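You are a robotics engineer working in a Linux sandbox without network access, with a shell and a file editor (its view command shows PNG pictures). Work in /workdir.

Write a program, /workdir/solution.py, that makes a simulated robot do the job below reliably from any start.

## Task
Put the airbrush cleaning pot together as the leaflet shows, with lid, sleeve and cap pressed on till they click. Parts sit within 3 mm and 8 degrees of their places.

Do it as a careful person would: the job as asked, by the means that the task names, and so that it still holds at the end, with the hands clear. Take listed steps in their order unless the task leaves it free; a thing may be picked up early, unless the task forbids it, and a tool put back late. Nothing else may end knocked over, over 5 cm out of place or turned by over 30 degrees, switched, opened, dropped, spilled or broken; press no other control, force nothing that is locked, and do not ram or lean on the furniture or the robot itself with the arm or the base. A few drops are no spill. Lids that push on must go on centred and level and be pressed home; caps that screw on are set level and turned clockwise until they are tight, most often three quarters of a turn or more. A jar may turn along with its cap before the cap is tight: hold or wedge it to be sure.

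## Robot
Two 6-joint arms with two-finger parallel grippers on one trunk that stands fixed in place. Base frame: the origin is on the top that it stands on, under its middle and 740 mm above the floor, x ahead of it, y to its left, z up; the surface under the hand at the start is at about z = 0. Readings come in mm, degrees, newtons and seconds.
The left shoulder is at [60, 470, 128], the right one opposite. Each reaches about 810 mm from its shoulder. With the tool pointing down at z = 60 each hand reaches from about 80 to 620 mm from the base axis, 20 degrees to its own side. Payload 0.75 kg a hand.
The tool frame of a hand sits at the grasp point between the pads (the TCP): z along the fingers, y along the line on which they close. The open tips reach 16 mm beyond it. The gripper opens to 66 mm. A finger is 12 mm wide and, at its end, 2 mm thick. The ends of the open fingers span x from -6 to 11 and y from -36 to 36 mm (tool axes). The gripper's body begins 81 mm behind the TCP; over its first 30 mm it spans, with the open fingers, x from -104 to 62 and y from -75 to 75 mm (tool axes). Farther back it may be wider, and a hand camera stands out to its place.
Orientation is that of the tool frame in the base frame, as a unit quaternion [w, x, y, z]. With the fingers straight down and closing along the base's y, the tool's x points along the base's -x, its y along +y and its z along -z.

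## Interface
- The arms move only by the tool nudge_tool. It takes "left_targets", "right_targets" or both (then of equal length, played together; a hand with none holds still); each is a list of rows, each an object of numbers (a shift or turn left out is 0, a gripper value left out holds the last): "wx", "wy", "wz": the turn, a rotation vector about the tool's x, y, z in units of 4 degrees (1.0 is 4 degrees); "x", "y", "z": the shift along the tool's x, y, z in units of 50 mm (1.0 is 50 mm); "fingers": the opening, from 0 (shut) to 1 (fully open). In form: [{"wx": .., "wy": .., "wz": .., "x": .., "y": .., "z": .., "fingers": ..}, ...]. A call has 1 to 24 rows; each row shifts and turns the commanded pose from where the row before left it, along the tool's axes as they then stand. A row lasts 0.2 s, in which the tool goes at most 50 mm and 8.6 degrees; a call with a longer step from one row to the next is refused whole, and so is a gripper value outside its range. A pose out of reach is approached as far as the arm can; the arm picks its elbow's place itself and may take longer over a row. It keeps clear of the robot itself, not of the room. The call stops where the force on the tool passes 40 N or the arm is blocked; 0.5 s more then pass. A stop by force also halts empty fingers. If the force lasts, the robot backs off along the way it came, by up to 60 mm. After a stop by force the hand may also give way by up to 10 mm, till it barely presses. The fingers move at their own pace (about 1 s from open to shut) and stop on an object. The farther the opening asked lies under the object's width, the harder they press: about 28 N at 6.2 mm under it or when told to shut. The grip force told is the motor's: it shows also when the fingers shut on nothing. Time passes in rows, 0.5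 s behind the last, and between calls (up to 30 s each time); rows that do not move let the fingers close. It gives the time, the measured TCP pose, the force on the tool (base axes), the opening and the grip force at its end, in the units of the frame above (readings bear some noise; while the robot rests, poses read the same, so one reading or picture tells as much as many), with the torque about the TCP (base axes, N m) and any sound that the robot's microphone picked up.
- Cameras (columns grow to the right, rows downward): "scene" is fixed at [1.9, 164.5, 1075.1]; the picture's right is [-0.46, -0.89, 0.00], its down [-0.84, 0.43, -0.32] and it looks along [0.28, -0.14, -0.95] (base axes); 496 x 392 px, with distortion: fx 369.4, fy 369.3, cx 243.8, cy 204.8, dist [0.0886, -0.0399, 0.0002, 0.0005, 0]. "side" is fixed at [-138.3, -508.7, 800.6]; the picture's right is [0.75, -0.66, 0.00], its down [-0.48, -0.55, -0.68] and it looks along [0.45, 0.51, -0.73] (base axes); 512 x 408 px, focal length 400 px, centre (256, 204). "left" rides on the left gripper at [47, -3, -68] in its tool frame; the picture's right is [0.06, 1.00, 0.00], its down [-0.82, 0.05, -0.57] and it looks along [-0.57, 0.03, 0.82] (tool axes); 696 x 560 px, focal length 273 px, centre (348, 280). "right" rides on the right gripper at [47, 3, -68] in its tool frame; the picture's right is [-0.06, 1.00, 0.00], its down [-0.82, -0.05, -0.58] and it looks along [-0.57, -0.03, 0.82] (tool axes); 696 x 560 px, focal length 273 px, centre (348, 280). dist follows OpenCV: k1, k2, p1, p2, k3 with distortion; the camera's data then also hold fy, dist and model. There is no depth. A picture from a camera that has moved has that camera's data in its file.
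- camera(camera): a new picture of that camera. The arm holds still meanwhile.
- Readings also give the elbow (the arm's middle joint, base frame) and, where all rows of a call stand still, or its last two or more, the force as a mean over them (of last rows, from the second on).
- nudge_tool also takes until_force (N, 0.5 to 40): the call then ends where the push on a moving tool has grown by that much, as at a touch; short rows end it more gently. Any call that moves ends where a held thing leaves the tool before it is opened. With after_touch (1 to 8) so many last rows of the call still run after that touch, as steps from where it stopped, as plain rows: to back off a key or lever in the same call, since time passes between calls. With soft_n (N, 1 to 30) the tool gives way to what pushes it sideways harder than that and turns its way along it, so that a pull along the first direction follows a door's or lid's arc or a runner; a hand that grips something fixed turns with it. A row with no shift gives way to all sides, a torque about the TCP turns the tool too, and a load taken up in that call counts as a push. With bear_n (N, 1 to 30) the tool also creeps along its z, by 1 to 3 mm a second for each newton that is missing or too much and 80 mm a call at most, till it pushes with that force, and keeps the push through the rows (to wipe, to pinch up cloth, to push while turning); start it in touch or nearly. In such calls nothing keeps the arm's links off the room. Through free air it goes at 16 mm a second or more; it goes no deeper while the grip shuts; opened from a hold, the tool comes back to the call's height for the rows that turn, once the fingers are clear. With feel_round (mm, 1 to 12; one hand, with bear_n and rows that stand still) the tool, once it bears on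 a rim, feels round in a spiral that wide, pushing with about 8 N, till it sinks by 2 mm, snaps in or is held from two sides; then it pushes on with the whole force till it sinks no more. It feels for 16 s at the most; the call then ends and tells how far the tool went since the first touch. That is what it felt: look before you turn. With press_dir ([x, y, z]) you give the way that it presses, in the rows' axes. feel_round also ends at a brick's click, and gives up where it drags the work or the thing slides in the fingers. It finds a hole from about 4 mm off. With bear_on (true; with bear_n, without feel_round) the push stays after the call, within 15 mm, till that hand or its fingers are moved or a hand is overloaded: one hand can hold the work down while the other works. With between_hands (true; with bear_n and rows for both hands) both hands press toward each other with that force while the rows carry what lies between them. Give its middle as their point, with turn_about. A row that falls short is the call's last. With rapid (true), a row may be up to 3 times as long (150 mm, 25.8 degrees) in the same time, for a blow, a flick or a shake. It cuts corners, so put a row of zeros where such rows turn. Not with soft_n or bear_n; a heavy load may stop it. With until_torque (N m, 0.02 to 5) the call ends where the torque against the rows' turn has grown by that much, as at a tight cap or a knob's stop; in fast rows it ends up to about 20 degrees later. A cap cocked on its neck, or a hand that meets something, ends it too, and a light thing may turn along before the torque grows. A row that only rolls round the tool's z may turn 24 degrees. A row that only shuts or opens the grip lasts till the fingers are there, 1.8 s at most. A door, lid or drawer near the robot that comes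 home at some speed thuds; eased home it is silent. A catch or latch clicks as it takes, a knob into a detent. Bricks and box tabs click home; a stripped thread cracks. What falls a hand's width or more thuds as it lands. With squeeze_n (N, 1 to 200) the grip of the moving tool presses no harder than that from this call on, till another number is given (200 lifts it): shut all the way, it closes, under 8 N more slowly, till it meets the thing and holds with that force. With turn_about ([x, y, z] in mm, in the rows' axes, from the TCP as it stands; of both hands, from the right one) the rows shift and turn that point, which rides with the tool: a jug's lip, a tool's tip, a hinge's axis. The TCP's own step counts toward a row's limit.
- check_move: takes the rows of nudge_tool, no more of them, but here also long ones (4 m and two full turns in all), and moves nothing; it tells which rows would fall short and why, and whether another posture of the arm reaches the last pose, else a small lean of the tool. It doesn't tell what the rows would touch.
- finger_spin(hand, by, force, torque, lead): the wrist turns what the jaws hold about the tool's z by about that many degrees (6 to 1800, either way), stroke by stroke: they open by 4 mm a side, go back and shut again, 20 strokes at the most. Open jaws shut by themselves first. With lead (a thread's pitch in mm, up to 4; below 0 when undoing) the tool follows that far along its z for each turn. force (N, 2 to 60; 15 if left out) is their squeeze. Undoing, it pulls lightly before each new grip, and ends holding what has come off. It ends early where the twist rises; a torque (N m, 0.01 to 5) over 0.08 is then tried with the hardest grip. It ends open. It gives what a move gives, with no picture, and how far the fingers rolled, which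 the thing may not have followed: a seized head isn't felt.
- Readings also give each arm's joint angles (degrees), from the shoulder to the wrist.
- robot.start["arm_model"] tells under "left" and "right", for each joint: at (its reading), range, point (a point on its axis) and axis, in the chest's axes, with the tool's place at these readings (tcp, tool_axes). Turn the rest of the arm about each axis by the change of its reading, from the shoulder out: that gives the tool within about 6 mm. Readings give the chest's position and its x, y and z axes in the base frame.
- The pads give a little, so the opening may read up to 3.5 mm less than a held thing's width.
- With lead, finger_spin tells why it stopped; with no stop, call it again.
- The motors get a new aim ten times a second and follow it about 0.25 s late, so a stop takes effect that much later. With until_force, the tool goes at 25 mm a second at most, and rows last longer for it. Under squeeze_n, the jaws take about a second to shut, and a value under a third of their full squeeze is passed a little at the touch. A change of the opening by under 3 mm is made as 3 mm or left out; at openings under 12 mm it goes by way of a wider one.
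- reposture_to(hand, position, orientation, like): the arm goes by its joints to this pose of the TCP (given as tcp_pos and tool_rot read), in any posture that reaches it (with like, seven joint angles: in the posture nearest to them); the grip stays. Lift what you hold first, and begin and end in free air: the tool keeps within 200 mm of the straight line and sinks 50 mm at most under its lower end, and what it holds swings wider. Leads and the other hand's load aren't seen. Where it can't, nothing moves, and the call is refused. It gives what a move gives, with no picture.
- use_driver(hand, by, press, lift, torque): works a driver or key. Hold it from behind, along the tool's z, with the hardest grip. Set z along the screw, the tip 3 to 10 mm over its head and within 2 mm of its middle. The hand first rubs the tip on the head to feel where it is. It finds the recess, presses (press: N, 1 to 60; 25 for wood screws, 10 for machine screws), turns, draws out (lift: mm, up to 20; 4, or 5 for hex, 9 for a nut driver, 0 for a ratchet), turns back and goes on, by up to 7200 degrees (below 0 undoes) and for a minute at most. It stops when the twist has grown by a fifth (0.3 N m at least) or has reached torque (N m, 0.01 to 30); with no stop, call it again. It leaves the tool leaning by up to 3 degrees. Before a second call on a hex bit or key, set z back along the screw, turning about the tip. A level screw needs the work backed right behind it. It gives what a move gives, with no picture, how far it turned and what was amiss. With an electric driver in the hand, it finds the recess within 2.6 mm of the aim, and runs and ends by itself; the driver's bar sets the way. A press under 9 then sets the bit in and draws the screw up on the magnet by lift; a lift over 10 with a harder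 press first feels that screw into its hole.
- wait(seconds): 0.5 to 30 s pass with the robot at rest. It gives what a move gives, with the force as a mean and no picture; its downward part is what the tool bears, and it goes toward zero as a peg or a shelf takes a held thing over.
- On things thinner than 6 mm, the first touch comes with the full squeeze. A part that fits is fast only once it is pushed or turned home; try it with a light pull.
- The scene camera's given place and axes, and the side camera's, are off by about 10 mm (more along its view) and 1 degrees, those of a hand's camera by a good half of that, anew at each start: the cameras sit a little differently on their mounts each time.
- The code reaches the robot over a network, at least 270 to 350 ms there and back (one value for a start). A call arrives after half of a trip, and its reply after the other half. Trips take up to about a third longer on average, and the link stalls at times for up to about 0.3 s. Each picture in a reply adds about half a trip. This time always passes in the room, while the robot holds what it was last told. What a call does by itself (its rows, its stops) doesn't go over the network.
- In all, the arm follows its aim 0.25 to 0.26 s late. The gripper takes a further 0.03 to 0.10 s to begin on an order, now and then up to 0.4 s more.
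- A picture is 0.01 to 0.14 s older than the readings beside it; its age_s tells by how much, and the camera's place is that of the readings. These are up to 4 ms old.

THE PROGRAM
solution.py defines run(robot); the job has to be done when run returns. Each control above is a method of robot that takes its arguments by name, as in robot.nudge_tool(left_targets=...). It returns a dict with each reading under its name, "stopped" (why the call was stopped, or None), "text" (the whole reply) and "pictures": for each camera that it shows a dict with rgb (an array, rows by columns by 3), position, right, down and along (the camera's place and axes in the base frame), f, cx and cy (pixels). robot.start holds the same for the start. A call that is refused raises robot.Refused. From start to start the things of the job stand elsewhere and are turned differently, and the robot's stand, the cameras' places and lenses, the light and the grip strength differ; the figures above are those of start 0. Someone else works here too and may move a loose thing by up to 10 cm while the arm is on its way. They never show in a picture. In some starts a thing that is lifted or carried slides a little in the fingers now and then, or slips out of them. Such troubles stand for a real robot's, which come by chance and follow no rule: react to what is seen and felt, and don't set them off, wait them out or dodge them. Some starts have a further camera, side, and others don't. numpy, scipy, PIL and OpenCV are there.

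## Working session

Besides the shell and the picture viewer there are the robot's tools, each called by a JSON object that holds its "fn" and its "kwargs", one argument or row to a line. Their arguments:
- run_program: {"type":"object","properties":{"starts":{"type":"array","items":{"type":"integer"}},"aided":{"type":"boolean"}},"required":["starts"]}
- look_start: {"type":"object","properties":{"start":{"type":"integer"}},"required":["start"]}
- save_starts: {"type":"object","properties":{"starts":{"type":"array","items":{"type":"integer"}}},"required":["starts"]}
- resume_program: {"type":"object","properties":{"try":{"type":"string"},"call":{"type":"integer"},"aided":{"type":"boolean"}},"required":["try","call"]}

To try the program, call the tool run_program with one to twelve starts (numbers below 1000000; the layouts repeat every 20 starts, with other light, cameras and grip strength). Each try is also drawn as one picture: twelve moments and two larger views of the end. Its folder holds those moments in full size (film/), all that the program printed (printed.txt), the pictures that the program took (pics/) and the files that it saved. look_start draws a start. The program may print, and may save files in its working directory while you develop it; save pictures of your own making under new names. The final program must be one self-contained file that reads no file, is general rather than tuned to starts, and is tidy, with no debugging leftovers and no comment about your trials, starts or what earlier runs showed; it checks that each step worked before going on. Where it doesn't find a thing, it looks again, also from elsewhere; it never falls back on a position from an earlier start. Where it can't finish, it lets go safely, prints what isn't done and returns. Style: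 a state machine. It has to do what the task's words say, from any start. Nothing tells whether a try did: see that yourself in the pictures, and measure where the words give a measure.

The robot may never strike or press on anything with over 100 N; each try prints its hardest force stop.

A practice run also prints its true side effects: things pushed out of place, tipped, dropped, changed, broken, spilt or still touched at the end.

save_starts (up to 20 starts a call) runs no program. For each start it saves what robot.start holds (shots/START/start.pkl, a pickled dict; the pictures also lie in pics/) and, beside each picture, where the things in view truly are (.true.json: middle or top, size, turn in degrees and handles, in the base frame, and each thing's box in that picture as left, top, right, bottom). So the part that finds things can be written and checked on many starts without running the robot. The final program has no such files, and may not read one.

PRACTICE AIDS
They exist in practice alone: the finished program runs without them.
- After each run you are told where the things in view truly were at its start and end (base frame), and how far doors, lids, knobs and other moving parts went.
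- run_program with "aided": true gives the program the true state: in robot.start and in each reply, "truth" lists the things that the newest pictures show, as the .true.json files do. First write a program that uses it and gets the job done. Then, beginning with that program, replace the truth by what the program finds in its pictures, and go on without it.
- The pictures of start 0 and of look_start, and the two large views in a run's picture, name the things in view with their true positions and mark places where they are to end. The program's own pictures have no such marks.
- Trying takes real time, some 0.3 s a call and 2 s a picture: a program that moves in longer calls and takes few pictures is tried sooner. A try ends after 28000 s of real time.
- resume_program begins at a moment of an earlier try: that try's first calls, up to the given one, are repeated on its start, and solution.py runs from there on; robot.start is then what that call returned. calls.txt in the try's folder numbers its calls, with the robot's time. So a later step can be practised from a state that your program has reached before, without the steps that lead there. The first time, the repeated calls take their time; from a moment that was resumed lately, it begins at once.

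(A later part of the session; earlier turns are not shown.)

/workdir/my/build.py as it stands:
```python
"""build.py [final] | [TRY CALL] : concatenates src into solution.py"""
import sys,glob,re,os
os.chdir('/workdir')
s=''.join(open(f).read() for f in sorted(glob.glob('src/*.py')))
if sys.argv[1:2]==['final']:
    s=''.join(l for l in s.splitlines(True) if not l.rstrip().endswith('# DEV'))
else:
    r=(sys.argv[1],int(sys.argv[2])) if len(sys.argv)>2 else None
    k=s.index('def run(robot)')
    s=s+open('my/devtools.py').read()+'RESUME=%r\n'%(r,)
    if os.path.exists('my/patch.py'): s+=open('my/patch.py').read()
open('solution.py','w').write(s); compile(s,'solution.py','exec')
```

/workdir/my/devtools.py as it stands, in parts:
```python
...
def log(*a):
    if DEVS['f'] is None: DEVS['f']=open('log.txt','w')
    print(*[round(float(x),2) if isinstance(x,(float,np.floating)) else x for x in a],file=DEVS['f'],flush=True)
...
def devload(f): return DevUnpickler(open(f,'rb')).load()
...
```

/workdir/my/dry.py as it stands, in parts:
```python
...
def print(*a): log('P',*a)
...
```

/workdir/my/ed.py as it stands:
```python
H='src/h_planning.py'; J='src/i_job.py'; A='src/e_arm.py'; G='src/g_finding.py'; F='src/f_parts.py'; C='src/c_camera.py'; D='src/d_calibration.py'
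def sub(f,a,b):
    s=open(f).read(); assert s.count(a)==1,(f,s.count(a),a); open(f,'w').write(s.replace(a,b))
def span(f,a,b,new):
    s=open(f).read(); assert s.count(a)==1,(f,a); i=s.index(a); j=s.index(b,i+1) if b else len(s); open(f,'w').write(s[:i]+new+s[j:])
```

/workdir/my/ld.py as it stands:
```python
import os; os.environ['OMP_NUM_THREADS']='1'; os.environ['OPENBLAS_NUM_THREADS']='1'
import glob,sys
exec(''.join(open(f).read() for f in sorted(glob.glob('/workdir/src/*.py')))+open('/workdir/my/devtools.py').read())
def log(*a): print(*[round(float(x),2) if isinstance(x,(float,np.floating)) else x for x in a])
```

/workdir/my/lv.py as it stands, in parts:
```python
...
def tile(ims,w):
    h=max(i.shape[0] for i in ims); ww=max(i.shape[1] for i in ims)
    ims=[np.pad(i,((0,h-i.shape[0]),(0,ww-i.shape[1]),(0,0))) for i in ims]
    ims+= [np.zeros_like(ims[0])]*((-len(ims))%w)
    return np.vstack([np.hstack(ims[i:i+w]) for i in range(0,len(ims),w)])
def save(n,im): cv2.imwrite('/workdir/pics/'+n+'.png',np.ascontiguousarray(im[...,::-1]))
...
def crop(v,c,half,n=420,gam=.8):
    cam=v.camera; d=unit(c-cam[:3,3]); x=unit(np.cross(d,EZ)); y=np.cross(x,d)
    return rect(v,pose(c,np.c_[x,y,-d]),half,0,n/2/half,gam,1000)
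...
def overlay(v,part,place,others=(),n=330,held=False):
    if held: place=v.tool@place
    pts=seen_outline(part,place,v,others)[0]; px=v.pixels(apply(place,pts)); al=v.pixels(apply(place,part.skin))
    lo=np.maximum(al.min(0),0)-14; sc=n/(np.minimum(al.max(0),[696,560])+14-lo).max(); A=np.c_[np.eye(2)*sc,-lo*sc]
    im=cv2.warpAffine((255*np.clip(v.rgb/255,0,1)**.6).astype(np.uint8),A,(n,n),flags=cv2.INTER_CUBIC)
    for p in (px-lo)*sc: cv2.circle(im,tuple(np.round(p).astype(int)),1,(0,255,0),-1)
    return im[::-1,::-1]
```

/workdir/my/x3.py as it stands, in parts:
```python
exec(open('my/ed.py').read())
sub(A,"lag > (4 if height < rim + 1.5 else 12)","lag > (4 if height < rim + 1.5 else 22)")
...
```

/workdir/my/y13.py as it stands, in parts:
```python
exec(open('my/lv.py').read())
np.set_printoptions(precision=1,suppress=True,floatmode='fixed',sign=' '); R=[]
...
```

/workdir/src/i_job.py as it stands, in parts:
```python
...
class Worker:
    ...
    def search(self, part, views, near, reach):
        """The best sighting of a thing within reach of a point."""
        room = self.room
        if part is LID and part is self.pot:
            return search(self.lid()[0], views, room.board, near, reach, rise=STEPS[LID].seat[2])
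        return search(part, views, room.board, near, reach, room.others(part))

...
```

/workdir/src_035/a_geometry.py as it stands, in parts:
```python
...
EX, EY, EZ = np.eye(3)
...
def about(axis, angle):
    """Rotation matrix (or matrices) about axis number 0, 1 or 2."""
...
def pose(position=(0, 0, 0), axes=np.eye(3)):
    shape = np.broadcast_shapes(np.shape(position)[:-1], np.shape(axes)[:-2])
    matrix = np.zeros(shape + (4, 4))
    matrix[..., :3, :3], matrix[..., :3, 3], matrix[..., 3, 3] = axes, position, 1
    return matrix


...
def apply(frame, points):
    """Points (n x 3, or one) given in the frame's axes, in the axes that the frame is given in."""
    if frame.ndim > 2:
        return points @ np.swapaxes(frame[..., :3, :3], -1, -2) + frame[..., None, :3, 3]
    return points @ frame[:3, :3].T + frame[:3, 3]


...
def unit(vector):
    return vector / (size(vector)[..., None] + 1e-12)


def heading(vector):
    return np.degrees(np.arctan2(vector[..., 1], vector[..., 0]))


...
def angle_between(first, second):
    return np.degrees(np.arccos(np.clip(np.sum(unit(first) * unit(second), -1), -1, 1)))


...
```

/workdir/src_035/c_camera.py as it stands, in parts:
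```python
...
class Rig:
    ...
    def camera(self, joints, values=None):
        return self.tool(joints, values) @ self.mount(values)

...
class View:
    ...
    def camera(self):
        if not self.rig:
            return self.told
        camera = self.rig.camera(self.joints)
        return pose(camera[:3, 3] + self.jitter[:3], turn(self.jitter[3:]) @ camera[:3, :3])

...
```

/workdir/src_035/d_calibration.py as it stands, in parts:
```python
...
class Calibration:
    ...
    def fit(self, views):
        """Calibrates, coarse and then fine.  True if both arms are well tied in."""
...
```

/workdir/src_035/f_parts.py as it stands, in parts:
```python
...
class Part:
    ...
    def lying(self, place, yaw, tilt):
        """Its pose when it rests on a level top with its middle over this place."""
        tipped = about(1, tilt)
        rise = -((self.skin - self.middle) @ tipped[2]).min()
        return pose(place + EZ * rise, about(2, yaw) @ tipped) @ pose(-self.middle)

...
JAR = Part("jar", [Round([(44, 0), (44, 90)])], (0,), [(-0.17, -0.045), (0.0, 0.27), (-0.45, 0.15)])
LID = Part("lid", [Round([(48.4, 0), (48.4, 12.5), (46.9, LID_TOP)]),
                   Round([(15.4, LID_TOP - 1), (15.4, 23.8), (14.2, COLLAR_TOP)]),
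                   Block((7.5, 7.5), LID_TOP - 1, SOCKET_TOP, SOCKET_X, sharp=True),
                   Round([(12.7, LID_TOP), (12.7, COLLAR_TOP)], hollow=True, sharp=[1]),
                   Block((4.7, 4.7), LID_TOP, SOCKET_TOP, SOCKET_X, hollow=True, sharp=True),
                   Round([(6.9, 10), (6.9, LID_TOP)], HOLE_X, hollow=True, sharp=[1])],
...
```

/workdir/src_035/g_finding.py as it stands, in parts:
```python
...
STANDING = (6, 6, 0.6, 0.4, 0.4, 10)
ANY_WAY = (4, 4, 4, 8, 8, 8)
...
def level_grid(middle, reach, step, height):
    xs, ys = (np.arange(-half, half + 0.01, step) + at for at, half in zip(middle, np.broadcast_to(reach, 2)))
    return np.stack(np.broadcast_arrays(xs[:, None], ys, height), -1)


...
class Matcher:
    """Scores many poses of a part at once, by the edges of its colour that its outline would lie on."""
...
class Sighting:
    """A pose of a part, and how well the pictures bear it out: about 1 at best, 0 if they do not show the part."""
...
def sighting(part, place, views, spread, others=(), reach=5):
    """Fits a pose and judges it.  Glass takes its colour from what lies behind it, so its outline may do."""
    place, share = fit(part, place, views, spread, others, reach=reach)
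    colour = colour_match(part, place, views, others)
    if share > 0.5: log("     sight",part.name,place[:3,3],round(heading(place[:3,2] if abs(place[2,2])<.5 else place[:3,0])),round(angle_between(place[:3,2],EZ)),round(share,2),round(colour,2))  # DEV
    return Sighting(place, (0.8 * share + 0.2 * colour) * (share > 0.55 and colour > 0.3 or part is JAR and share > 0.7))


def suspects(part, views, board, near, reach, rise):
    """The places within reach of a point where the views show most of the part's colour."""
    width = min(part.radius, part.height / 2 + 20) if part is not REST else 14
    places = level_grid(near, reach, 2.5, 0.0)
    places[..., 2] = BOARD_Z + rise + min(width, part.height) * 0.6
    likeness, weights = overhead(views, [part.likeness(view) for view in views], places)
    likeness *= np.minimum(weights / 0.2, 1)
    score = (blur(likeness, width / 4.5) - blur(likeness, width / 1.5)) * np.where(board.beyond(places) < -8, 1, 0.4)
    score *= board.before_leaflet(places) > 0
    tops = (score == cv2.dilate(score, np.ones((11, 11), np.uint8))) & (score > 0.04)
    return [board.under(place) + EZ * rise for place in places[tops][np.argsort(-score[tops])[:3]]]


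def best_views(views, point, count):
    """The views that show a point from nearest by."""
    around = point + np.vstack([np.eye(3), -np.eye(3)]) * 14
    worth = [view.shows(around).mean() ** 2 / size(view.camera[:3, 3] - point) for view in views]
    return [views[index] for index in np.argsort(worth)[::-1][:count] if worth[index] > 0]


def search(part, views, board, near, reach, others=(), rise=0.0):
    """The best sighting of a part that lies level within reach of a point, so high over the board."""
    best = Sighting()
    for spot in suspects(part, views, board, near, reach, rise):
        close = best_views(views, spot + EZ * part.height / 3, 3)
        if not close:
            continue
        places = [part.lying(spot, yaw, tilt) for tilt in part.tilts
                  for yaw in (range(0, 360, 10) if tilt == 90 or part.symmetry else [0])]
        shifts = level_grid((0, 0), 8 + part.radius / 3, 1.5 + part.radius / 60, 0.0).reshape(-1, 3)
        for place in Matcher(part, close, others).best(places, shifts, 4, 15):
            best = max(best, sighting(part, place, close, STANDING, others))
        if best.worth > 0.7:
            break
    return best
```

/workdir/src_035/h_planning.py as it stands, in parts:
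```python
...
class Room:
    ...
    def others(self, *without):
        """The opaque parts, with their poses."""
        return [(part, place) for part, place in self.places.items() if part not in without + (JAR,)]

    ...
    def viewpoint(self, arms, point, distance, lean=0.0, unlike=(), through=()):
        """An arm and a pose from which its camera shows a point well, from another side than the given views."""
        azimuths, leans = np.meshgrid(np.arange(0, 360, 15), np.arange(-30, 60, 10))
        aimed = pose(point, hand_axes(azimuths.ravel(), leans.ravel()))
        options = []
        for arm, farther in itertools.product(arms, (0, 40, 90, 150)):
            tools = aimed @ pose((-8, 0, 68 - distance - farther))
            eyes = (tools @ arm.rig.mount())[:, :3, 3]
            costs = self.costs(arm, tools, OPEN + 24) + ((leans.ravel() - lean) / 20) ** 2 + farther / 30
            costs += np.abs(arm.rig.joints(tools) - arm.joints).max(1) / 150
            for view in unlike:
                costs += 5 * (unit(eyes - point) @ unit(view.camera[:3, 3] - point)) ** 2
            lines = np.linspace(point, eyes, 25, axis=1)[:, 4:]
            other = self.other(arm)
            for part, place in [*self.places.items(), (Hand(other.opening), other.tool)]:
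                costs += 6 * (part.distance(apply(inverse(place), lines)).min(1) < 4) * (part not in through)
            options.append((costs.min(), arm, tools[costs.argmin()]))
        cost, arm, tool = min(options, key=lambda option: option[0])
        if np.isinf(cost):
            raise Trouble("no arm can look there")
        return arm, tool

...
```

{"fn": "run_program", "kwargs": {
  "starts": [1,2,3,4,5,6,7,8,9,10,12,13],
  "aided": true
}}

```text
start 1: the program ran to its end; ended at 161 s after 79 calls; force stops 0; side effects: none; picture: runs/037_start1/film.png
truly, at the start (base frame, mm): glass jar middle [296.0, 39.0, 57.0], turned 96.0 degrees; forked rest middle [314.0, 278.0, 18.0], turned -163.0 degrees; felt filter middle [295.0, -64.0, 22.0], turned -163.0 degrees; pot lid middle [330.0, 167.0, 26.0], turned -90.0 degrees; rubber inlet sleeve middle [284.0, -222.0, 21.0], turned -74.0 degrees; filter cap middle [426.0, 76.0, 24.0], turned -41.0 degrees; work board middle [361.0, 18.0, 12.0], turned -90.0 degrees; cleaning pot leaflet middle [631.0, -25.0, 133.0], turned -92.0 degrees
truly, at the end (base frame, mm): glass jar middle [296.0, 39.0, 57.0], turned 96.0 degrees; forked rest middle [314.0, 278.0, 18.0], turned -164.0 degrees; felt filter middle [295.0, -64.0, 22.0], turned -163.0 degrees; pot lid middle [300.0, 39.0, 112.0], turned -89.0 degrees; rubber inlet sleeve middle [284.0, -222.0, 21.0], turned -74.0 degrees; filter cap middle [426.0, 76.0, 24.0], turned -41.0 degrees; work board middle [361.0, 18.0, 12.0], turned -90.0 degrees; cleaning pot leaflet middle [631.0, -25.0, 133.0], turned -92.0 degrees
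carry: the left arm was stopped: stopped in row 5 (left hand): the held thing left the tool; the commanded pose is now the measured one

start 2: the program ran to its end; ended at 134 s after 64 calls; force stops 0; side effects: none; picture: runs/037_start2/film.png
truly, at the start (base frame, mm): glass jar middle [334.0, 11.0, 57.0], turned -103.0 degrees; forked rest middle [207.0, 259.0, 18.0], turned -165.0 degrees; felt filter middle [348.0, -105.0, 22.0], turned -105.0 degrees; pot lid middle [210.0, 160.0, 26.0], turned -79.0 degrees; rubber inlet sleeve middle [170.0, -99.0, 21.0], turned -180.0 degrees; filter cap middle [307.0, 110.0, 24.0], turned 36.0 degrees; work board middle [254.0, -2.0, 12.0], turned -90.0 degrees; cleaning pot leaflet middle [521.0, 3.0, 133.0], turned -92.0 degrees
truly, at the end (base frame, mm): glass jar middle [242.0, 4.0, 57.0], turned -103.0 degrees; forked rest middle [207.0, 259.0, 18.0], turned -164.0 degrees; felt filter middle [348.0, -105.0, 22.0], turned -105.0 degrees; pot lid middle [255.0, 11.0, 113.0], turned -87.0 degrees; rubber inlet sleeve middle [170.0, -99.0, 21.0], turned -180.0 degrees; filter cap middle [307.0, 110.0, 24.0], turned 36.0 degrees; work board middle [254.0, -2.0, 12.0], turned -90.0 degrees; cleaning pot leaflet middle [521.0, 3.0, 133.0], turned -92.0 degrees

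start 3: the program ran to its end; ended at 149 s after 65 calls; force stops 0; side effects: none; picture: runs/037_start3/film.png
truly, at the start (base frame, mm): glass jar middle [348.0, 13.0, 57.0], turned 26.0 degrees; forked rest middle [203.0, 286.0, 18.0], turned -164.0 degrees; felt filter middle [235.0, 170.0, 22.0], turned 29.0 degrees; pot lid middle [208.0, 78.0, 26.0], turned 76.0 degrees; rubber inlet sleeve middle [220.0, -265.0, 21.0], turned -89.0 degrees; filter cap middle [325.0, -162.0, 24.0], turned -45.0 degrees; cleaning pot leaflet middle [528.0, -12.0, 133.0], turned -90.0 degrees; work board middle [255.0, 27.0, 12.0], turned -88.0 degrees
truly, at the end (base frame, mm): glass jar middle [348.0, 13.0, 57.0], turned 26.0 degrees; forked rest middle [203.0, 286.0, 18.0], turned -164.0 degrees; felt filter middle [235.0, 170.0, 22.0], turned 29.0 degrees; pot lid middle [438.0, 23.0, 43.0], turned -80.0 degrees; rubber inlet sleeve middle [220.0, -265.0, 21.0], turned -89.0 degrees; filter cap middle [325.0, -162.0, 24.0], turned -45.0 degrees; work board middle [255.0, 27.0, 12.0], turned -88.0 degrees; cleaning pot leaflet middle [528.0, -12.0, 133.0], turned -90.0 degrees

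start 4: the program ran to its end; ended at 151 s after 65 calls; force stops 0; side effects: none; picture: runs/037_start4/film.png
truly, at the start (base frame, mm): glass jar middle [250.0, -8.0, 57.0], turned -129.0 degrees; forked rest middle [200.0, 289.0, 18.0], turned -164.0 degrees; felt filter middle [303.0, -166.0, 22.0], turned 126.0 degrees; pot lid middle [214.0, 155.0, 26.0], turned 15.0 degrees; rubber inlet sleeve middle [175.0, -136.0, 21.0], turned 155.0 degrees; filter cap middle [348.0, -108.0, 24.0], turned 179.0 degrees; work board middle [251.0, 29.0, 12.0], turned -89.0 degrees; cleaning pot leaflet middle [529.0, -22.0, 133.0], turned -90.0 degrees
truly, at the end (base frame, mm): glass jar middle [203.0, -43.0, 57.0], turned -129.0 degrees; forked rest middle [200.0, 289.0, 18.0], turned -163.0 degrees; felt filter middle [303.0, -166.0, 22.0], turned 126.0 degrees; pot lid middle [205.0, 110.0, 24.0], turned 88.0 degrees; rubber inlet sleeve middle [175.0, -136.0, 21.0], turned 155.0 degrees; filter cap middle [348.0, -108.0, 24.0], turned 179.0 degrees; work board middle [251.0, 29.0, 12.0], turned -89.0 degrees; cleaning pot leaflet middle [529.0, -22.0, 133.0], turned -90.0 degrees; display stand box middle [322.0, 674.0, 8.0], turned -92.0 degrees

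start 5: the program ran to its end; ended at 135 s after 63 calls; force stops 0; side effects: none; picture: runs/037_start5/film.png
truly, at the start (base frame, mm): glass jar middle [356.0, -186.0, 57.0], turned 126.0 degrees; forked rest middle [208.0, 249.0, 18.0], turned -167.0 degrees; felt filter middle [334.0, -91.0, 22.0], turned -41.0 degrees; pot lid middle [189.0, 107.0, 26.0], turned -86.0 degrees; rubber inlet sleeve middle [183.0, -142.0, 26.0], turned -90.0 degrees; filter cap middle [320.0, 22.0, 24.0], turned -59.0 degrees; display stand box middle [322.0, 674.0, 8.0], turned -92.0 degrees
truly, at the end (base frame, mm): glass jar middle [356.0, -186.0, 57.0], turned 126.0 degrees; forked rest middle [208.0, 249.0, 18.0], turned -167.0 degrees; felt filter middle [334.0, -91.0, 22.0], turned -41.0 degrees; pot lid middle [355.0, -190.0, 112.0], turned -90.0 degrees; rubber inlet sleeve middle [183.0, -142.0, 26.0], turned -90.0 degrees; filter cap middle [320.0, 22.0, 24.0], turned -59.0 degrees; cleaning pot leaflet middle [528.0, -12.0, 133.0], turned -90.0 degrees; work board middle [253.0, -12.0, 12.0], turned -90.0 degrees; display stand box middle [322.0, 674.0, 8.0], turned -92.0 degrees

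start 6: the program ran to its end; ended at 150 s after 66 calls; force stops 0; side effects: none; picture: runs/037_start6/film.png
truly, at the start (base frame, mm): glass jar middle [298.0, -22.0, 57.0], turned -155.0 degrees; forked rest middle [271.0, 270.0, 18.0], turned -161.0 degrees; felt filter middle [451.0, -158.0, 22.0], turned -161.0 degrees; pot lid middle [323.0, 140.0, 26.0], turned 31.0 degrees; rubber inlet sleeve middle [286.0, -305.0, 21.0], turned -164.0 degrees; filter cap middle [292.0, -146.0, 24.0], turned 55.0 degrees; work board middle [330.0, 12.0, 12.0], turned -87.0 degrees; cleaning pot leaflet middle [627.0, 28.0, 133.0], turned -89.0 degrees
truly, at the end (base frame, mm): glass jar middle [299.0, -17.0, 57.0], turned -151.0 degrees; forked rest middle [271.0, 270.0, 18.0], turned -162.0 degrees; felt filter middle [451.0, -158.0, 22.0], turned -161.0 degrees; pot lid middle [376.0, -108.0, 24.0], turned 164.0 degrees; rubber inlet sleeve middle [286.0, -305.0, 21.0], turned -164.0 degrees; filter cap middle [292.0, -146.0, 24.0], turned 55.0 degrees; work board middle [330.0, 12.0, 12.0], turned -87.0 degrees; cleaning pot leaflet middle [627.0, 28.0, 133.0], turned -89.0 degrees; display stand box middle [422.0, 674.0, 8.0], turned -92.0 degrees

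start 7: the program ran to its end; ended at 138 s after 63 calls; force stops 0; side effects: none; picture: runs/037_start7/film.png
truly, at the start (base frame, mm): glass jar middle [191.0, -48.0, 57.0], turned 97.0 degrees; forked rest middle [177.0, 288.0, 18.0], turned -162.0 degrees; felt filter middle [344.0, -75.0, 22.0], turned 126.0 degrees; pot lid middle [291.0, 184.0, 26.0], turned -39.0 degrees; rubber inlet sleeve middle [183.0, -206.0, 21.0], turned -111.0 degrees; filter cap middle [326.0, 14.0, 24.0], turned 18.0 degrees; display stand box middle [322.0, 674.0, 8.0], turned -92.0 degrees
truly, at the end (base frame, mm): glass jar middle [191.0, -48.0, 57.0], turned 97.0 degrees; forked rest middle [177.0, 288.0, 18.0], turned -162.0 degrees; felt filter middle [344.0, -82.0, 24.0], turned 137.0 degrees; pot lid middle [344.0, -54.0, 33.0], turned -79.0 degrees; rubber inlet sleeve middle [183.0, -206.0, 21.0], turned -111.0 degrees; filter cap middle [324.0, 21.0, 24.0], turned 18.0 degrees; cleaning pot leaflet middle [517.0, 24.0, 133.0], turned -91.0 degrees; work board middle [237.0, 30.0, 12.0], turned -87.0 degrees; display stand box middle [322.0, 674.0, 8.0], turned -92.0 degrees

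start 8: the program ran to its end; ended at 137 s after 62 calls; force stops 0; side effects: none; picture: runs/037_start8/film.png
truly, at the start (base frame, mm): glass jar middle [326.0, 0.0, 57.0], turned -137.0 degrees; forked rest middle [310.0, 300.0, 18.0], turned -167.0 degrees; felt filter middle [359.0, -158.0, 22.0], turned -179.0 degrees; pot lid middle [409.0, 170.0, 26.0], turned -112.0 degrees; rubber inlet sleeve middle [305.0, -250.0, 21.0], turned 21.0 degrees; filter cap middle [305.0, -163.0, 24.0], turned -58.0 degrees; display stand box middle [422.0, 674.0, 8.0], turned -92.0 degrees; cleaning pot leaflet middle [615.0, -62.0, 133.0], turned -90.0 degrees
truly, at the end (base frame, mm): glass jar middle [361.0, -68.0, 57.0], turned -135.0 degrees; forked rest middle [310.0, 300.0, 18.0], turned -168.0 degrees; felt filter middle [359.0, -158.0, 22.0], turned -179.0 degrees; pot lid middle [297.0, -175.0, 40.0], turned -93.0 degrees; rubber inlet sleeve middle [305.0, -250.0, 21.0], turned 21.0 degrees; filter cap middle [304.0, -163.0, 24.0], turned -58.0 degrees; work board middle [344.0, 38.0, 12.0], turned -92.0 degrees; cleaning pot leaflet middle [615.0, -62.0, 133.0], turned -90.0 degrees; display stand box middle [422.0, 674.0, 8.0], turned -92.0 degrees

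start 9: the program ran to its end; ended at 147 s after 64 calls; force stops 0; side effects: none; picture: runs/037_start9/film.png
truly, at the start (base frame, mm): glass jar middle [294.0, -72.0, 57.0], turned 5.0 degrees; forked rest middle [211.0, 247.0, 18.0], turned -167.0 degrees; felt filter middle [208.0, 43.0, 22.0], turned -48.0 degrees; pot lid middle [273.0, 142.0, 26.0], turned 129.0 degrees; rubber inlet sleeve middle [327.0, -237.0, 21.0], turned -29.0 degrees; filter cap middle [198.0, -182.0, 24.0], turned 40.0 degrees; work board middle [251.0, -14.0, 12.0], turned -91.0 degrees; cleaning pot leaflet middle [523.0, 56.0, 133.0], turned -92.0 degrees
truly, at the end (base frame, mm): glass jar middle [303.0, 0.0, 57.0], turned 7.0 degrees; forked rest middle [205.0, 249.0, 18.0], turned -66.0 degrees; felt filter middle [208.0, 43.0, 22.0], turned -48.0 degrees; pot lid middle [222.0, 246.0, 32.0], turned -92.0 degrees; rubber inlet sleeve middle [327.0, -237.0, 21.0], turned -29.0 degrees; filter cap middle [198.0, -182.0, 24.0], turned 40.0 degrees; work board middle [251.0, -14.0, 12.0], turned -91.0 degrees; cleaning pot leaflet middle [523.0, 56.0, 133.0], turned -92.0 degrees

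start 10: the program ran to its end; ended at 138 s after 62 calls; force stops 0; side effects: none; picture: runs/037_start10/film.png
truly, at the start (base frame, mm): glass jar middle [361.0, -18.0, 57.0], turned 101.0 degrees; forked rest middle [302.0, 271.0, 18.0], turned -164.0 degrees; felt filter middle [402.0, 72.0, 22.0], turned -23.0 degrees; pot lid middle [318.0, 160.0, 26.0], turned -89.0 degrees; rubber inlet sleeve middle [282.0, -120.0, 26.0], turned -89.0 degrees; filter cap middle [371.0, -126.0, 24.0], turned 159.0 degrees; work board middle [351.0, 11.0, 12.0], turned -89.0 degrees; cleaning pot leaflet middle [633.0, -12.0, 133.0], turned -90.0 degrees
truly, at the end (base frame, mm): glass jar middle [361.0, -18.0, 57.0], turned 101.0 degrees; forked rest middle [302.0, 271.0, 18.0], turned -165.0 degrees; felt filter middle [402.0, 72.0, 22.0], turned -23.0 degrees; pot lid middle [483.0, 0.0, 24.0], turned -89.0 degrees; rubber inlet sleeve middle [282.0, -120.0, 26.0], turned -89.0 degrees; filter cap middle [371.0, -126.0, 24.0], turned 159.0 degrees; work board middle [351.0, 11.0, 12.0], turned -89.0 degrees; cleaning pot leaflet middle [633.0, -12.0, 133.0], turned -90.0 degrees

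start 12: the program ran to its end; ended at 154 s after 65 calls; force stops 0; side effects: none; picture: runs/037_start12/film.png
truly, at the start (base frame, mm): glass jar middle [278.0, -67.0, 57.0], turned 165.0 degrees; forked rest middle [211.0, 256.0, 18.0], turned -164.0 degrees; felt filter middle [281.0, -223.0, 22.0], turned 34.0 degrees; pot lid middle [288.0, 115.0, 26.0], turned 90.0 degrees; rubber inlet sleeve middle [178.0, 125.0, 21.0], turned 100.0 degrees; filter cap middle [369.0, -92.0, 24.0], turned -72.0 degrees; work board middle [261.0, -4.0, 12.0], turned -89.0 degrees; cleaning pot leaflet middle [532.0, -36.0, 133.0], turned -90.0 degrees
truly, at the end (base frame, mm): glass jar middle [278.0, -67.0, 57.0], turned 165.0 degrees; forked rest middle [211.0, 256.0, 18.0], turned -165.0 degrees; felt filter middle [281.0, -223.0, 22.0], turned 34.0 degrees; pot lid middle [395.0, -68.0, 37.0], turned -84.0 degrees; rubber inlet sleeve middle [178.0, 125.0, 21.0], turned 100.0 degrees; filter cap middle [420.0, -87.0, 23.0], turned -60.0 degrees; cleaning pot leaflet middle [532.0, -35.0, 133.0], turned -90.0 degrees; work board middle [261.0, -4.0, 12.0], turned -89.0 degrees

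start 13: the program ran to its end; ended at 136 s after 65 calls; force stops 0; side effects: none; picture: runs/037_start13/film.png
truly, at the start (base frame, mm): glass jar middle [218.0, -96.0, 57.0], turned 143.0 degrees; forked rest middle [205.0, 224.0, 18.0], turned -163.0 degrees; felt filter middle [312.0, -185.0, 22.0], turned 48.0 degrees; pot lid middle [185.0, 84.0, 26.0], turned -156.0 degrees; rubber inlet sleeve middle [339.0, -268.0, 21.0], turned -142.0 degrees; filter cap middle [340.0, -66.0, 24.0], turned 81.0 degrees; display stand box middle [322.0, 674.0, 8.0], turned -92.0 degrees
truly, at the end (base frame, mm): glass jar middle [218.0, -96.0, 57.0], turned 143.0 degrees; forked rest middle [205.0, 224.0, 18.0], turned -163.0 degrees; felt filter middle [312.0, -185.0, 22.0], turned 48.0 degrees; pot lid middle [95.0, 7.0, 18.0], turned -179.0 degrees; rubber inlet sleeve middle [339.0, -268.0, 21.0], turned -142.0 degrees; filter cap middle [340.0, -66.0, 24.0], turned 81.0 degrees; work board middle [258.0, -35.0, 12.0], turned -88.0 degrees; cleaning pot leaflet middle [528.0, -12.0, 133.0], turned -90.0 degrees; display stand box middle [322.0, 674.0, 8.0], turned -92.0 degrees
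```

```bash
cd /workdir && cat > my/y14.py <<'EOF'
exec(open('my/lv.py').read())
ims=[]
for s in (1,2,3,4,5,6,7,8,9,10,12,13):
    d=devload('runs/037_start%d/exp.pkl'%s); t=d['truth']['pot lid']; print(s,t,d['last'])
    for v in d['views'][:2]:
        im=np.ascontiguousarray(crop(v,np.array(t['centre'],float),85,250,.7)); cv2.putText(im,str(s),(3,14),0,.5,(255,0,255),2); ims.append(im)
save('g1',tile(ims,6))
EOF
python my/y14.py
```

```text
1 {'name': 'pot lid', 'centre': [300.0, 39.0, 112.0], 'size': [97.0, 97.0, 28.0], 'yaw': -89.0, 'tilt': 8, 'foot_top_z': [90.0, 134.0]} [294.79  39.59  12.  ]
2 {'name': 'pot lid', 'centre': [255.0, 11.0, 113.0], 'size': [97.0, 97.0, 28.0], 'yaw': -87.0, 'tilt': 13, 'foot_top_z': [85.0, 141.0]} [252.26  10.67  12.  ]
3 {'name': 'pot lid', 'centre': [438.0, 23.0, 43.0], 'size': [97.0, 97.0, 28.0], 'yaw': -80.0, 'tilt': 127, 'foot_top_z': [-11.0, 97.0]} [367.28  15.26  12.  ]
4 {'name': 'pot lid', 'centre': [205.0, 110.0, 24.0], 'size': [97.0, 97.0, 28.0], 'yaw': 88.0, 'tilt': 176, 'foot_top_z': [7.0, 42.0]} [205.41 -13.25  12.  ]
5 {'name': 'pot lid', 'centre': [355.0, -190.0, 112.0], 'size': [97.0, 97.0, 28.0], 'yaw': -90.0, 'tilt': 8, 'foot_top_z': [89.0, 134.0]} [ 352.5  -191.54   12.  ]
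6 {'name': 'pot lid', 'centre': [376.0, -108.0, 24.0], 'size': [97.0, 97.0, 28.0], 'yaw': 164.0, 'tilt': 176, 'foot_top_z': [7.0, 42.0]} [292.65 -93.03  12.  ]
7 {'name': 'pot lid', 'centre': [344.0, -54.0, 33.0], 'size': [97.0, 97.0, 28.0], 'yaw': -79.0, 'tilt': 9, 'foot_top_z': [11.0, 56.0]} [344.16 -44.14  12.  ]
8 {'name': 'pot lid', 'centre': [297.0, -175.0, 40.0], 'size': [97.0, 97.0, 28.0], 'yaw': -93.0, 'tilt': 0, 'foot_top_z': [26.0, 54.0]} [ 300.63 -168.14   12.  ]
9 {'name': 'pot lid', 'centre': [222.0, 246.0, 32.0], 'size': [97.0, 97.0, 28.0], 'yaw': -92.0, 'tilt': 8, 'foot_top_z': [11.0, 53.0]} [219.17 247.42  12.  ]
10 {'name': 'pot lid', 'centre': [483.0, 0.0, 24.0], 'size': [97.0, 97.0, 28.0], 'yaw': -89.0, 'tilt': 176, 'foot_top_z': [7.0, 42.0]} [411.76  -6.96  12.  ]
12 {'name': 'pot lid', 'centre': [395.0, -68.0, 37.0], 'size': [97.0, 97.0, 28.0], 'yaw': -84.0, 'tilt': 14, 'foot_top_z': [7.0, 67.0]} [367.5 -87.9  12. ]
13 {'name': 'pot lid', 'centre': [95.0, 7.0, 18.0], 'size': [97.0, 97.0, 28.0], 'yaw': -179.0, 'tilt': 159, 'foot_top_z': [-13.0, 49.0]} [207.64 -83.07  12.  ]
```

View /workdir/pics/g1.png

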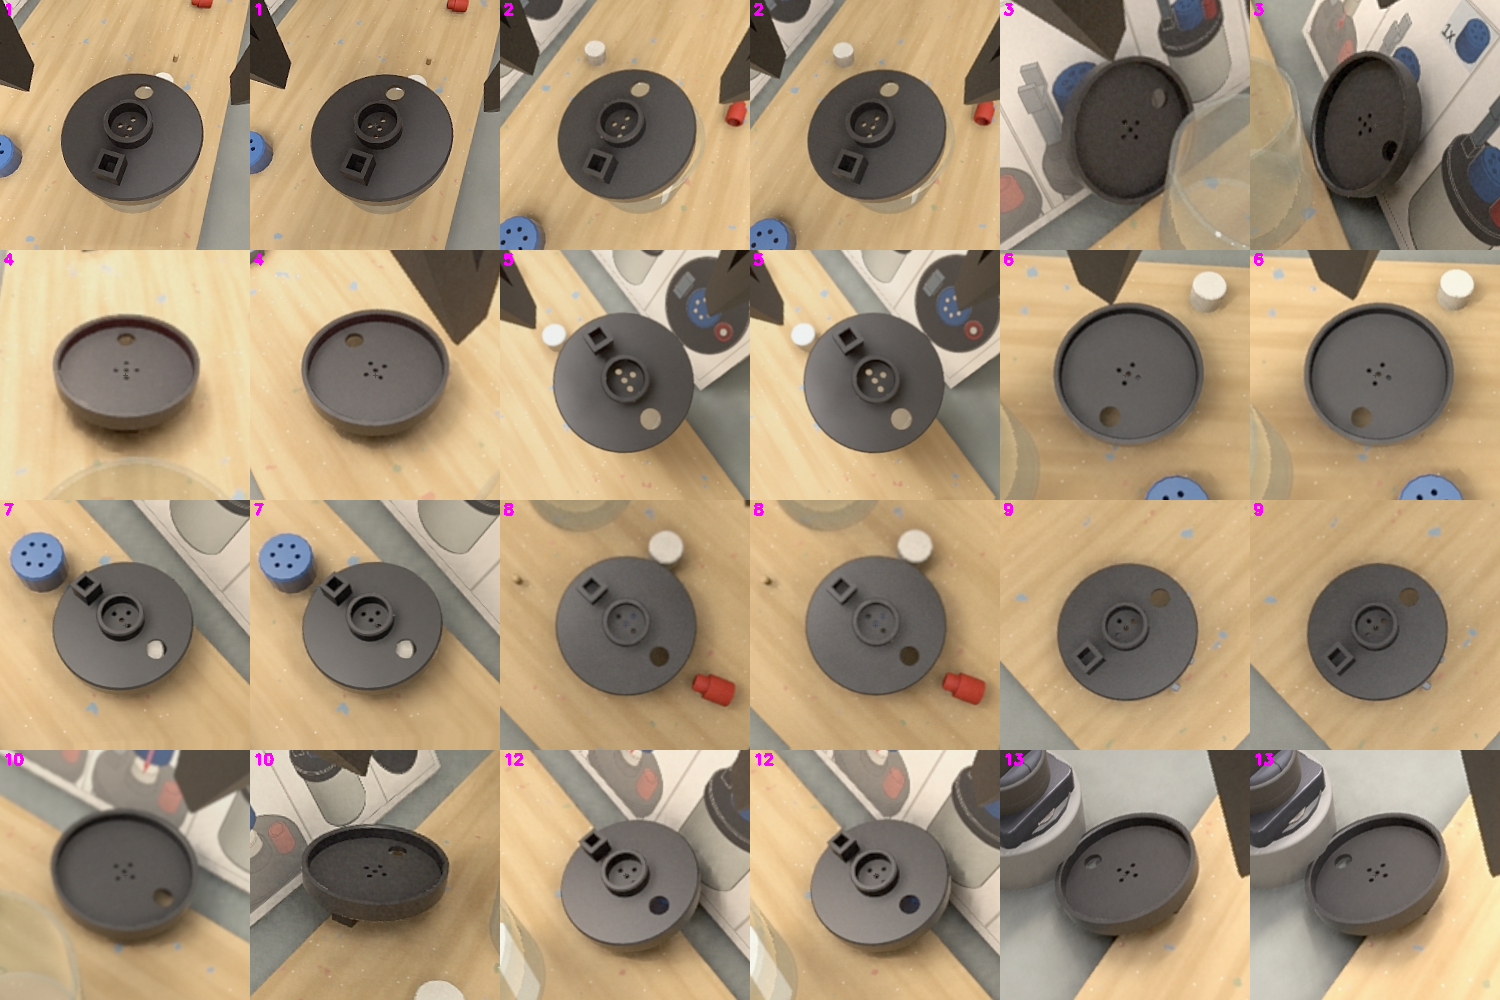

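```bash
cd /workdir && for f in runs/0*/log.txt; do if grep -q "left the tool\|not in the hand" $f; then echo $f; grep -B3 -A0 "left the tool\|not in the hand" $f | grep -v sight | cut -c1-200 | head -8; grep "sight lid" $f | awk '{print}' | sed -n '1p;$p' | cut -c1-100; fi; done 2>/dev/null | head -90
```

```text
runs/008_start1/log.txt
      call 49 {} None ["left joints allow a turn about the tool's z of: [170.0, -170.0]"]
   2 held lid 0.94 [ 0.98  0.81  0.33  0.6  -0.67  0.15]
== carry lid call 50 t 110.4
      call 51 {} stopped in row 9 (left hand): the held thing left the tool; the commanded pose is now the measured one ["left joints allow a turn about the tool's z of: [180.0, -170.0]", 'stopped in 
runs/008_start2/log.txt
      call 47 {} None ["left joints allow a turn about the tool's z of: [190.0, -160.0]"]
      call 48 {'squeeze_n': 28} None ["left joints allow a turn about the tool's z of: [190.0, -160.0]"]
grip [-0.62 -0.37  0.66] 31.0 25.3 [ 4.6 -7.1  2. ]
      call 49 {} stopped in row 6 (left hand): the held thing left the tool; the commanded pose is now the measured one ["left joints allow a turn about the tool's z of: [180.0, -160.0]", 'stopped in 
runs/029_start11/log.txt
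grip [-0.56  0.97  0.05] 30.9 25.7 [ 4.8 -7.3 -0.8]
   2 held lid [np.float64(0.95)] [ 0.51  0.3   0.21 -0.   -0.02  0.09] 30.9 25.9
== carry lid call 52 t 105.5
      call 53 {} stopped in row 5 (left hand): the held thing left the tool; the commanded pose is now the measured one []
TROUBLE Trouble('the left arm was stopped: stopped in row 5 (left hand): the held thing left the tool; the commanded pose is now the measured one') 
runs/029_start15/log.txt
   2 spot lid 0.94 0.92 0.24 0.03
== pick lid call 56 t 124.9
grip [-0.18 -0.25 -0.37] 31.1 25.8 [  5.  -12.2   8.3]
      call 61 {} stopped in row 6 (left hand): the held thing left the tool; the commanded pose is now the measured one []
TROUBLE Trouble('the left arm was stopped: stopped in row 6 (left hand): the held thing left the tool; the commanded pose is now the measured one') 
runs/030_start22/log.txt
grip [-0.21  0.14 -0.15] 31.1 26.1 [-1.5 -0.5  3.4]
   2 held lid [np.float64(0.94)] [ 0.09  0.    0.08  0.12 -0.35 -0.01] 31.1 25.8
== carry lid call 49 t 105.4
      call 50 {} stopped in row 7 (left hand): the held thing left the tool; the commanded pose is now the measured one ['heard: thud']
TROUBLE Trouble('the left arm was stopped: stopped in row 7 (left hand): the held thing left the tool; the commanded pose is now the measured one') 
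runs/035_start43/log.txt
   3 held lid [np.float64(0.92)] [ 0.37 -0.35 -1.44 -0.65 -0.56  3.93] 30.1 31.1
== aim lid call 54 t 131.2
watch lean 50 bend104 q4   41 q5  32 q6  -53 | 237.15
      call 57 {} stopped in row 4 (left hand): the held thing left the tool; the commanded pose is now the measured one []
TROUBLE Trouble('the left arm was stopped: stopped in row 4 (left hand): the held thing left the tool; the commanded pose is now the measured one') 
     sight lid [204.64  78.94  11.82] 76 0 0.95 0.74
     sight lid [ 321.01 -101.49   11.99] 15 0 0.5 1.0
runs/035_start50/log.txt
grip [ 1.04 -0.38 -0.39] 30.5 25.9 [0.5 0.4 3.5]
   2 held lid [np.float64(0.46), np.float64(0.91), np.float64(0.92), np.float64(0.44)] [ 1.66  0.51 -5.48  1.14 -4.03  2.21] 30.5 25.8
== carry lid call 49 t 111.0
      call 50 {} stopped in row 1 (left hand): the held thing left the tool; the commanded pose is now the measured one []
TROUBLE Trouble('the left arm was stopped: stopped in row 1 (left hand): the held thing left the tool; the commanded pose is now the measured one') 
     sight lid [316.52 160.63  11.93] -89 0 0.93 0.98
     sight lid [313.12 158.08  11.61] -86 0 0.94 0.99
runs/036_start15/log.txt
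grip [ 0.95 -0.44 -0.14] 30.8 25.8 [-5.7 12.1  4.3]
   2 held lid [np.float64(0.97)] [-1.73  0.03  0.07  0.11 -0.23  0.13] 30.8 25.1
== carry lid call 57 t 122.6
      call 58 {} stopped in row 8 (left hand): the held thing left the tool; the commanded pose is now the measured one []
TROUBLE Trouble('the left arm was stopped: stopped in row 8 (left hand): the held thing left the tool; the commanded pose is now the measured one') 
     sight lid [306.42 120.98  11.91] 77 0 0.98 0.98
     sight lid [310.33 121.03  11.87] 76 0 0.98 0.92
runs/037_start1/log.txt
grip [ 0.42 -0.22  0.4 ] 30.4 27.2 [ 2.2 -2.9  7.2]
   2 held lid [np.float64(0.95)] [ 0.15  0.15  0.19  0.28 -0.19 -0.18] 30.4 27.0
== carry lid call 48 t 104.6
      call 49 {} stopped in row 5 (left hand): the held thing left the tool; the commanded pose is now the measured one []
TROUBLE Trouble('the left arm was stopped: stopped in row 5 (left hand): the held thing left the tool; the commanded pose is now the measured one') 
     sight lid [326.1  168.1   12.06] -90 0 0.96 0.9
     sight lid [328.59 167.03  12.22] -94 0 0.93 0.98
```

```bash
cd /workdir && python - <<'EOF'
import glob,re
import numpy as np
# in-hand slides between pick and first insert measure, per part
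for r in sorted(glob.glob('runs/029_*')+glob.glob('runs/03[015]_*')):
    L=open(r+'/log.txt').read().splitlines(); st=None; last=None; o=''
    for l in L:
        if l.startswith('=='):
            st=l.split()[1:3]
            if st[0]=='pick': last=np.zeros(6); first=True
        if l.startswith('peck'): last=None
        if ' held ' in l and last is not None:
            v=np.array([float(x) for x in re.findall(r'\[([^\]]*)\]',l)[-1].split()])
            d=v-last; last=v
            if np.linalg.norm(d[:3])>(2.2 if st[0]=='pick' else 1.2) or np.linalg.norm(d[3:])>(5 if st[0]=='pick' else 2.5): o+=' %s-%s(%.1f,%.1f)'%(st[1],st[0],np.linalg.norm(d[:3]),np.linalg.norm(d[3:]))
    print(r[5:],o)
EOF
```

```text
Traceback (most recent call last):
  File "<stdin>", line 13, in <module>
ValueError: operands could not be broadcast together with shapes (0,) (6,) 
```

```bash
cd /workdir && python - <<'EOF'
exec(open('my/ed.py').read())
sub(H,'''                costs += 5 * (unit(eyes - point) @ unit(view.camera[:3, 3] - point)) ** 2
''','''                apart = angle_between(eyes - point, view.camera[:3, 3] - point)
                costs += 5 * np.cos(np.radians(apart)) ** 2 + 6 * np.exp(-(apart / 20) ** 2)
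''')
span(G,'def search(part',None,'''def search(part, views, board, near, reach, others=(), rise=0.0, askew=False):
    """The best sighting of a part within reach of a point, so high over the board: level, or perhaps askew."""
    best = Sighting()
    for spot in suspects(part, views, board, near, reach, rise):
        close = best_views(views, spot + EZ * part.height / 3, 3)
        if not close:
            continue
        matcher = Matcher(part, close, others)
        places = [part.lying(spot, yaw, tilt) for tilt in part.tilts
                  for yaw in (range(0, 360, 10) if tilt == 90 or part.symmetry else [0])]
        shifts = level_grid((0, 0), 8 + part.radius / 3, 1.5 + part.radius / 60, 0.0).reshape(-1, 3)
        places = matcher.best(places, shifts, 4, 15)
        best = max(best, *(sighting(part, place, close, STANDING, others) for place in places))
        if askew and best.worth < 0.85:
            best = max(best, *(sighting_askew(matcher, place) for place in places[:2]))
        if best.worth > 0.7:
            break
    return best


''')
sub(G,'''def suspects(''','''def sighting_askew(matcher, place):
    """The best sighting of a part that lies on something else, near a level pose."""
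    part, shifts = matcher.part, np.array(list(itertools.product(np.arange(-6, 7, 2), repeat=3)))
    place = matcher.best([place], shifts * (1.5, 1.5, 2) + EZ * 8, 1)[0]
    for _ in range(2):
        place = fit(part, place, matcher.views, ANY_WAY, matcher.others, reach=12)[0]
        place = matcher.best(place @ pose(axes=about(2, np.arange(0, part.symmetry + 1, 8))), shifts / 3, 1)[0]
    seen = sighting(part, place, matcher.views, ANY_WAY, matcher.others)
    return Sighting(seen.place, 0.93 * seen.worth)


def suspects(''')
EOF
cat my/ld.py; cat > my/y15.py <<'EOF'
exec(open('my/lv.py').read())
ims=[]; log=lambda *a:None
for s in (1,2,3,4,5,6,7,8,9,10,12,13):
    d=devload('runs/037_start%d/exp.pkl'%s); t=d['truth']['pot lid']; room=d['job'].room; V=d['views'][:2]; t0=time.time()
    a=search(LID,V,room.board,d['last'],200,room.others(LID),askew=True)
    b=search(LID,V,room.board,room.places[JAR][:3,3],30,room.others(LID),rise=80,askew=True)
    m=max(a,b); print(s,t['centre'],t['yaw'],t['tilt'],'|','%.2f %.2f'%(a.worth,b.worth),'%.0fs'%(time.time()-t0),*([apply(m.place,LID.middle),round(heading(m.place[:3,0])),round(angle_between(m.place[:3,2],EZ))] if m.worth else []))
    if m.worth: ims.append(overlay(V[0],LID,m.place))
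save('g1',tile(ims,4))
EOF
python my/build.py; python my/y15.py
```

```text
import os; os.environ['OMP_NUM_THREADS']='1'; os.environ['OPENBLAS_NUM_THREADS']='1'
import glob,sys
exec(''.join(open(f).read() for f in sorted(glob.glob('/workdir/src/*.py')))+open('/workdir/my/devtools.py').read())
def log(*a): print(*[round(float(x),2) if isinstance(x,(float,np.floating)) else x for x in a])
1 [300.0, 39.0, 112.0] -89.0 8 | 0.00 0.00 17s
2 [255.0, 11.0, 113.0] -87.0 13 | 0.00 0.00 17s
3 [438.0, 23.0, 43.0] -80.0 127 | 0.00 0.00 12s
4 [205.0, 110.0, 24.0] 88.0 176 | 0.57 0.00 14s [206.56 114.62  42.71] 173 13
5 [355.0, -190.0, 112.0] -90.0 8 | 0.00 0.00 6s
6 [376.0, -108.0, 24.0] 164.0 176 | 0.00 0.00 6s
7 [344.0, -54.0, 33.0] -79.0 9 | 0.80 0.00 6s [344.1  -49.79  32.63] -79 9
8 [297.0, -175.0, 40.0] -93.0 0 | 0.83 0.00 6s [ 298.22 -175.08   39.81] -93 1
9 [222.0, 246.0, 32.0] -92.0 8 | 0.92 0.00 5s [220.06 247.    31.1 ] -92 7
10 [483.0, 0.0, 24.0] -89.0 176 | 0.59 0.00 6s [481.64  -5.96  41.61] -115 13
12 [395.0, -68.0, 37.0] -84.0 14 | 0.80 0.00 6s [395.52 -69.57  36.25] -84 13
13 [95.0, 7.0, 18.0] -179.0 159 | 0.60 0.00 17s [85.92 16.31 22.33] -122 29
```

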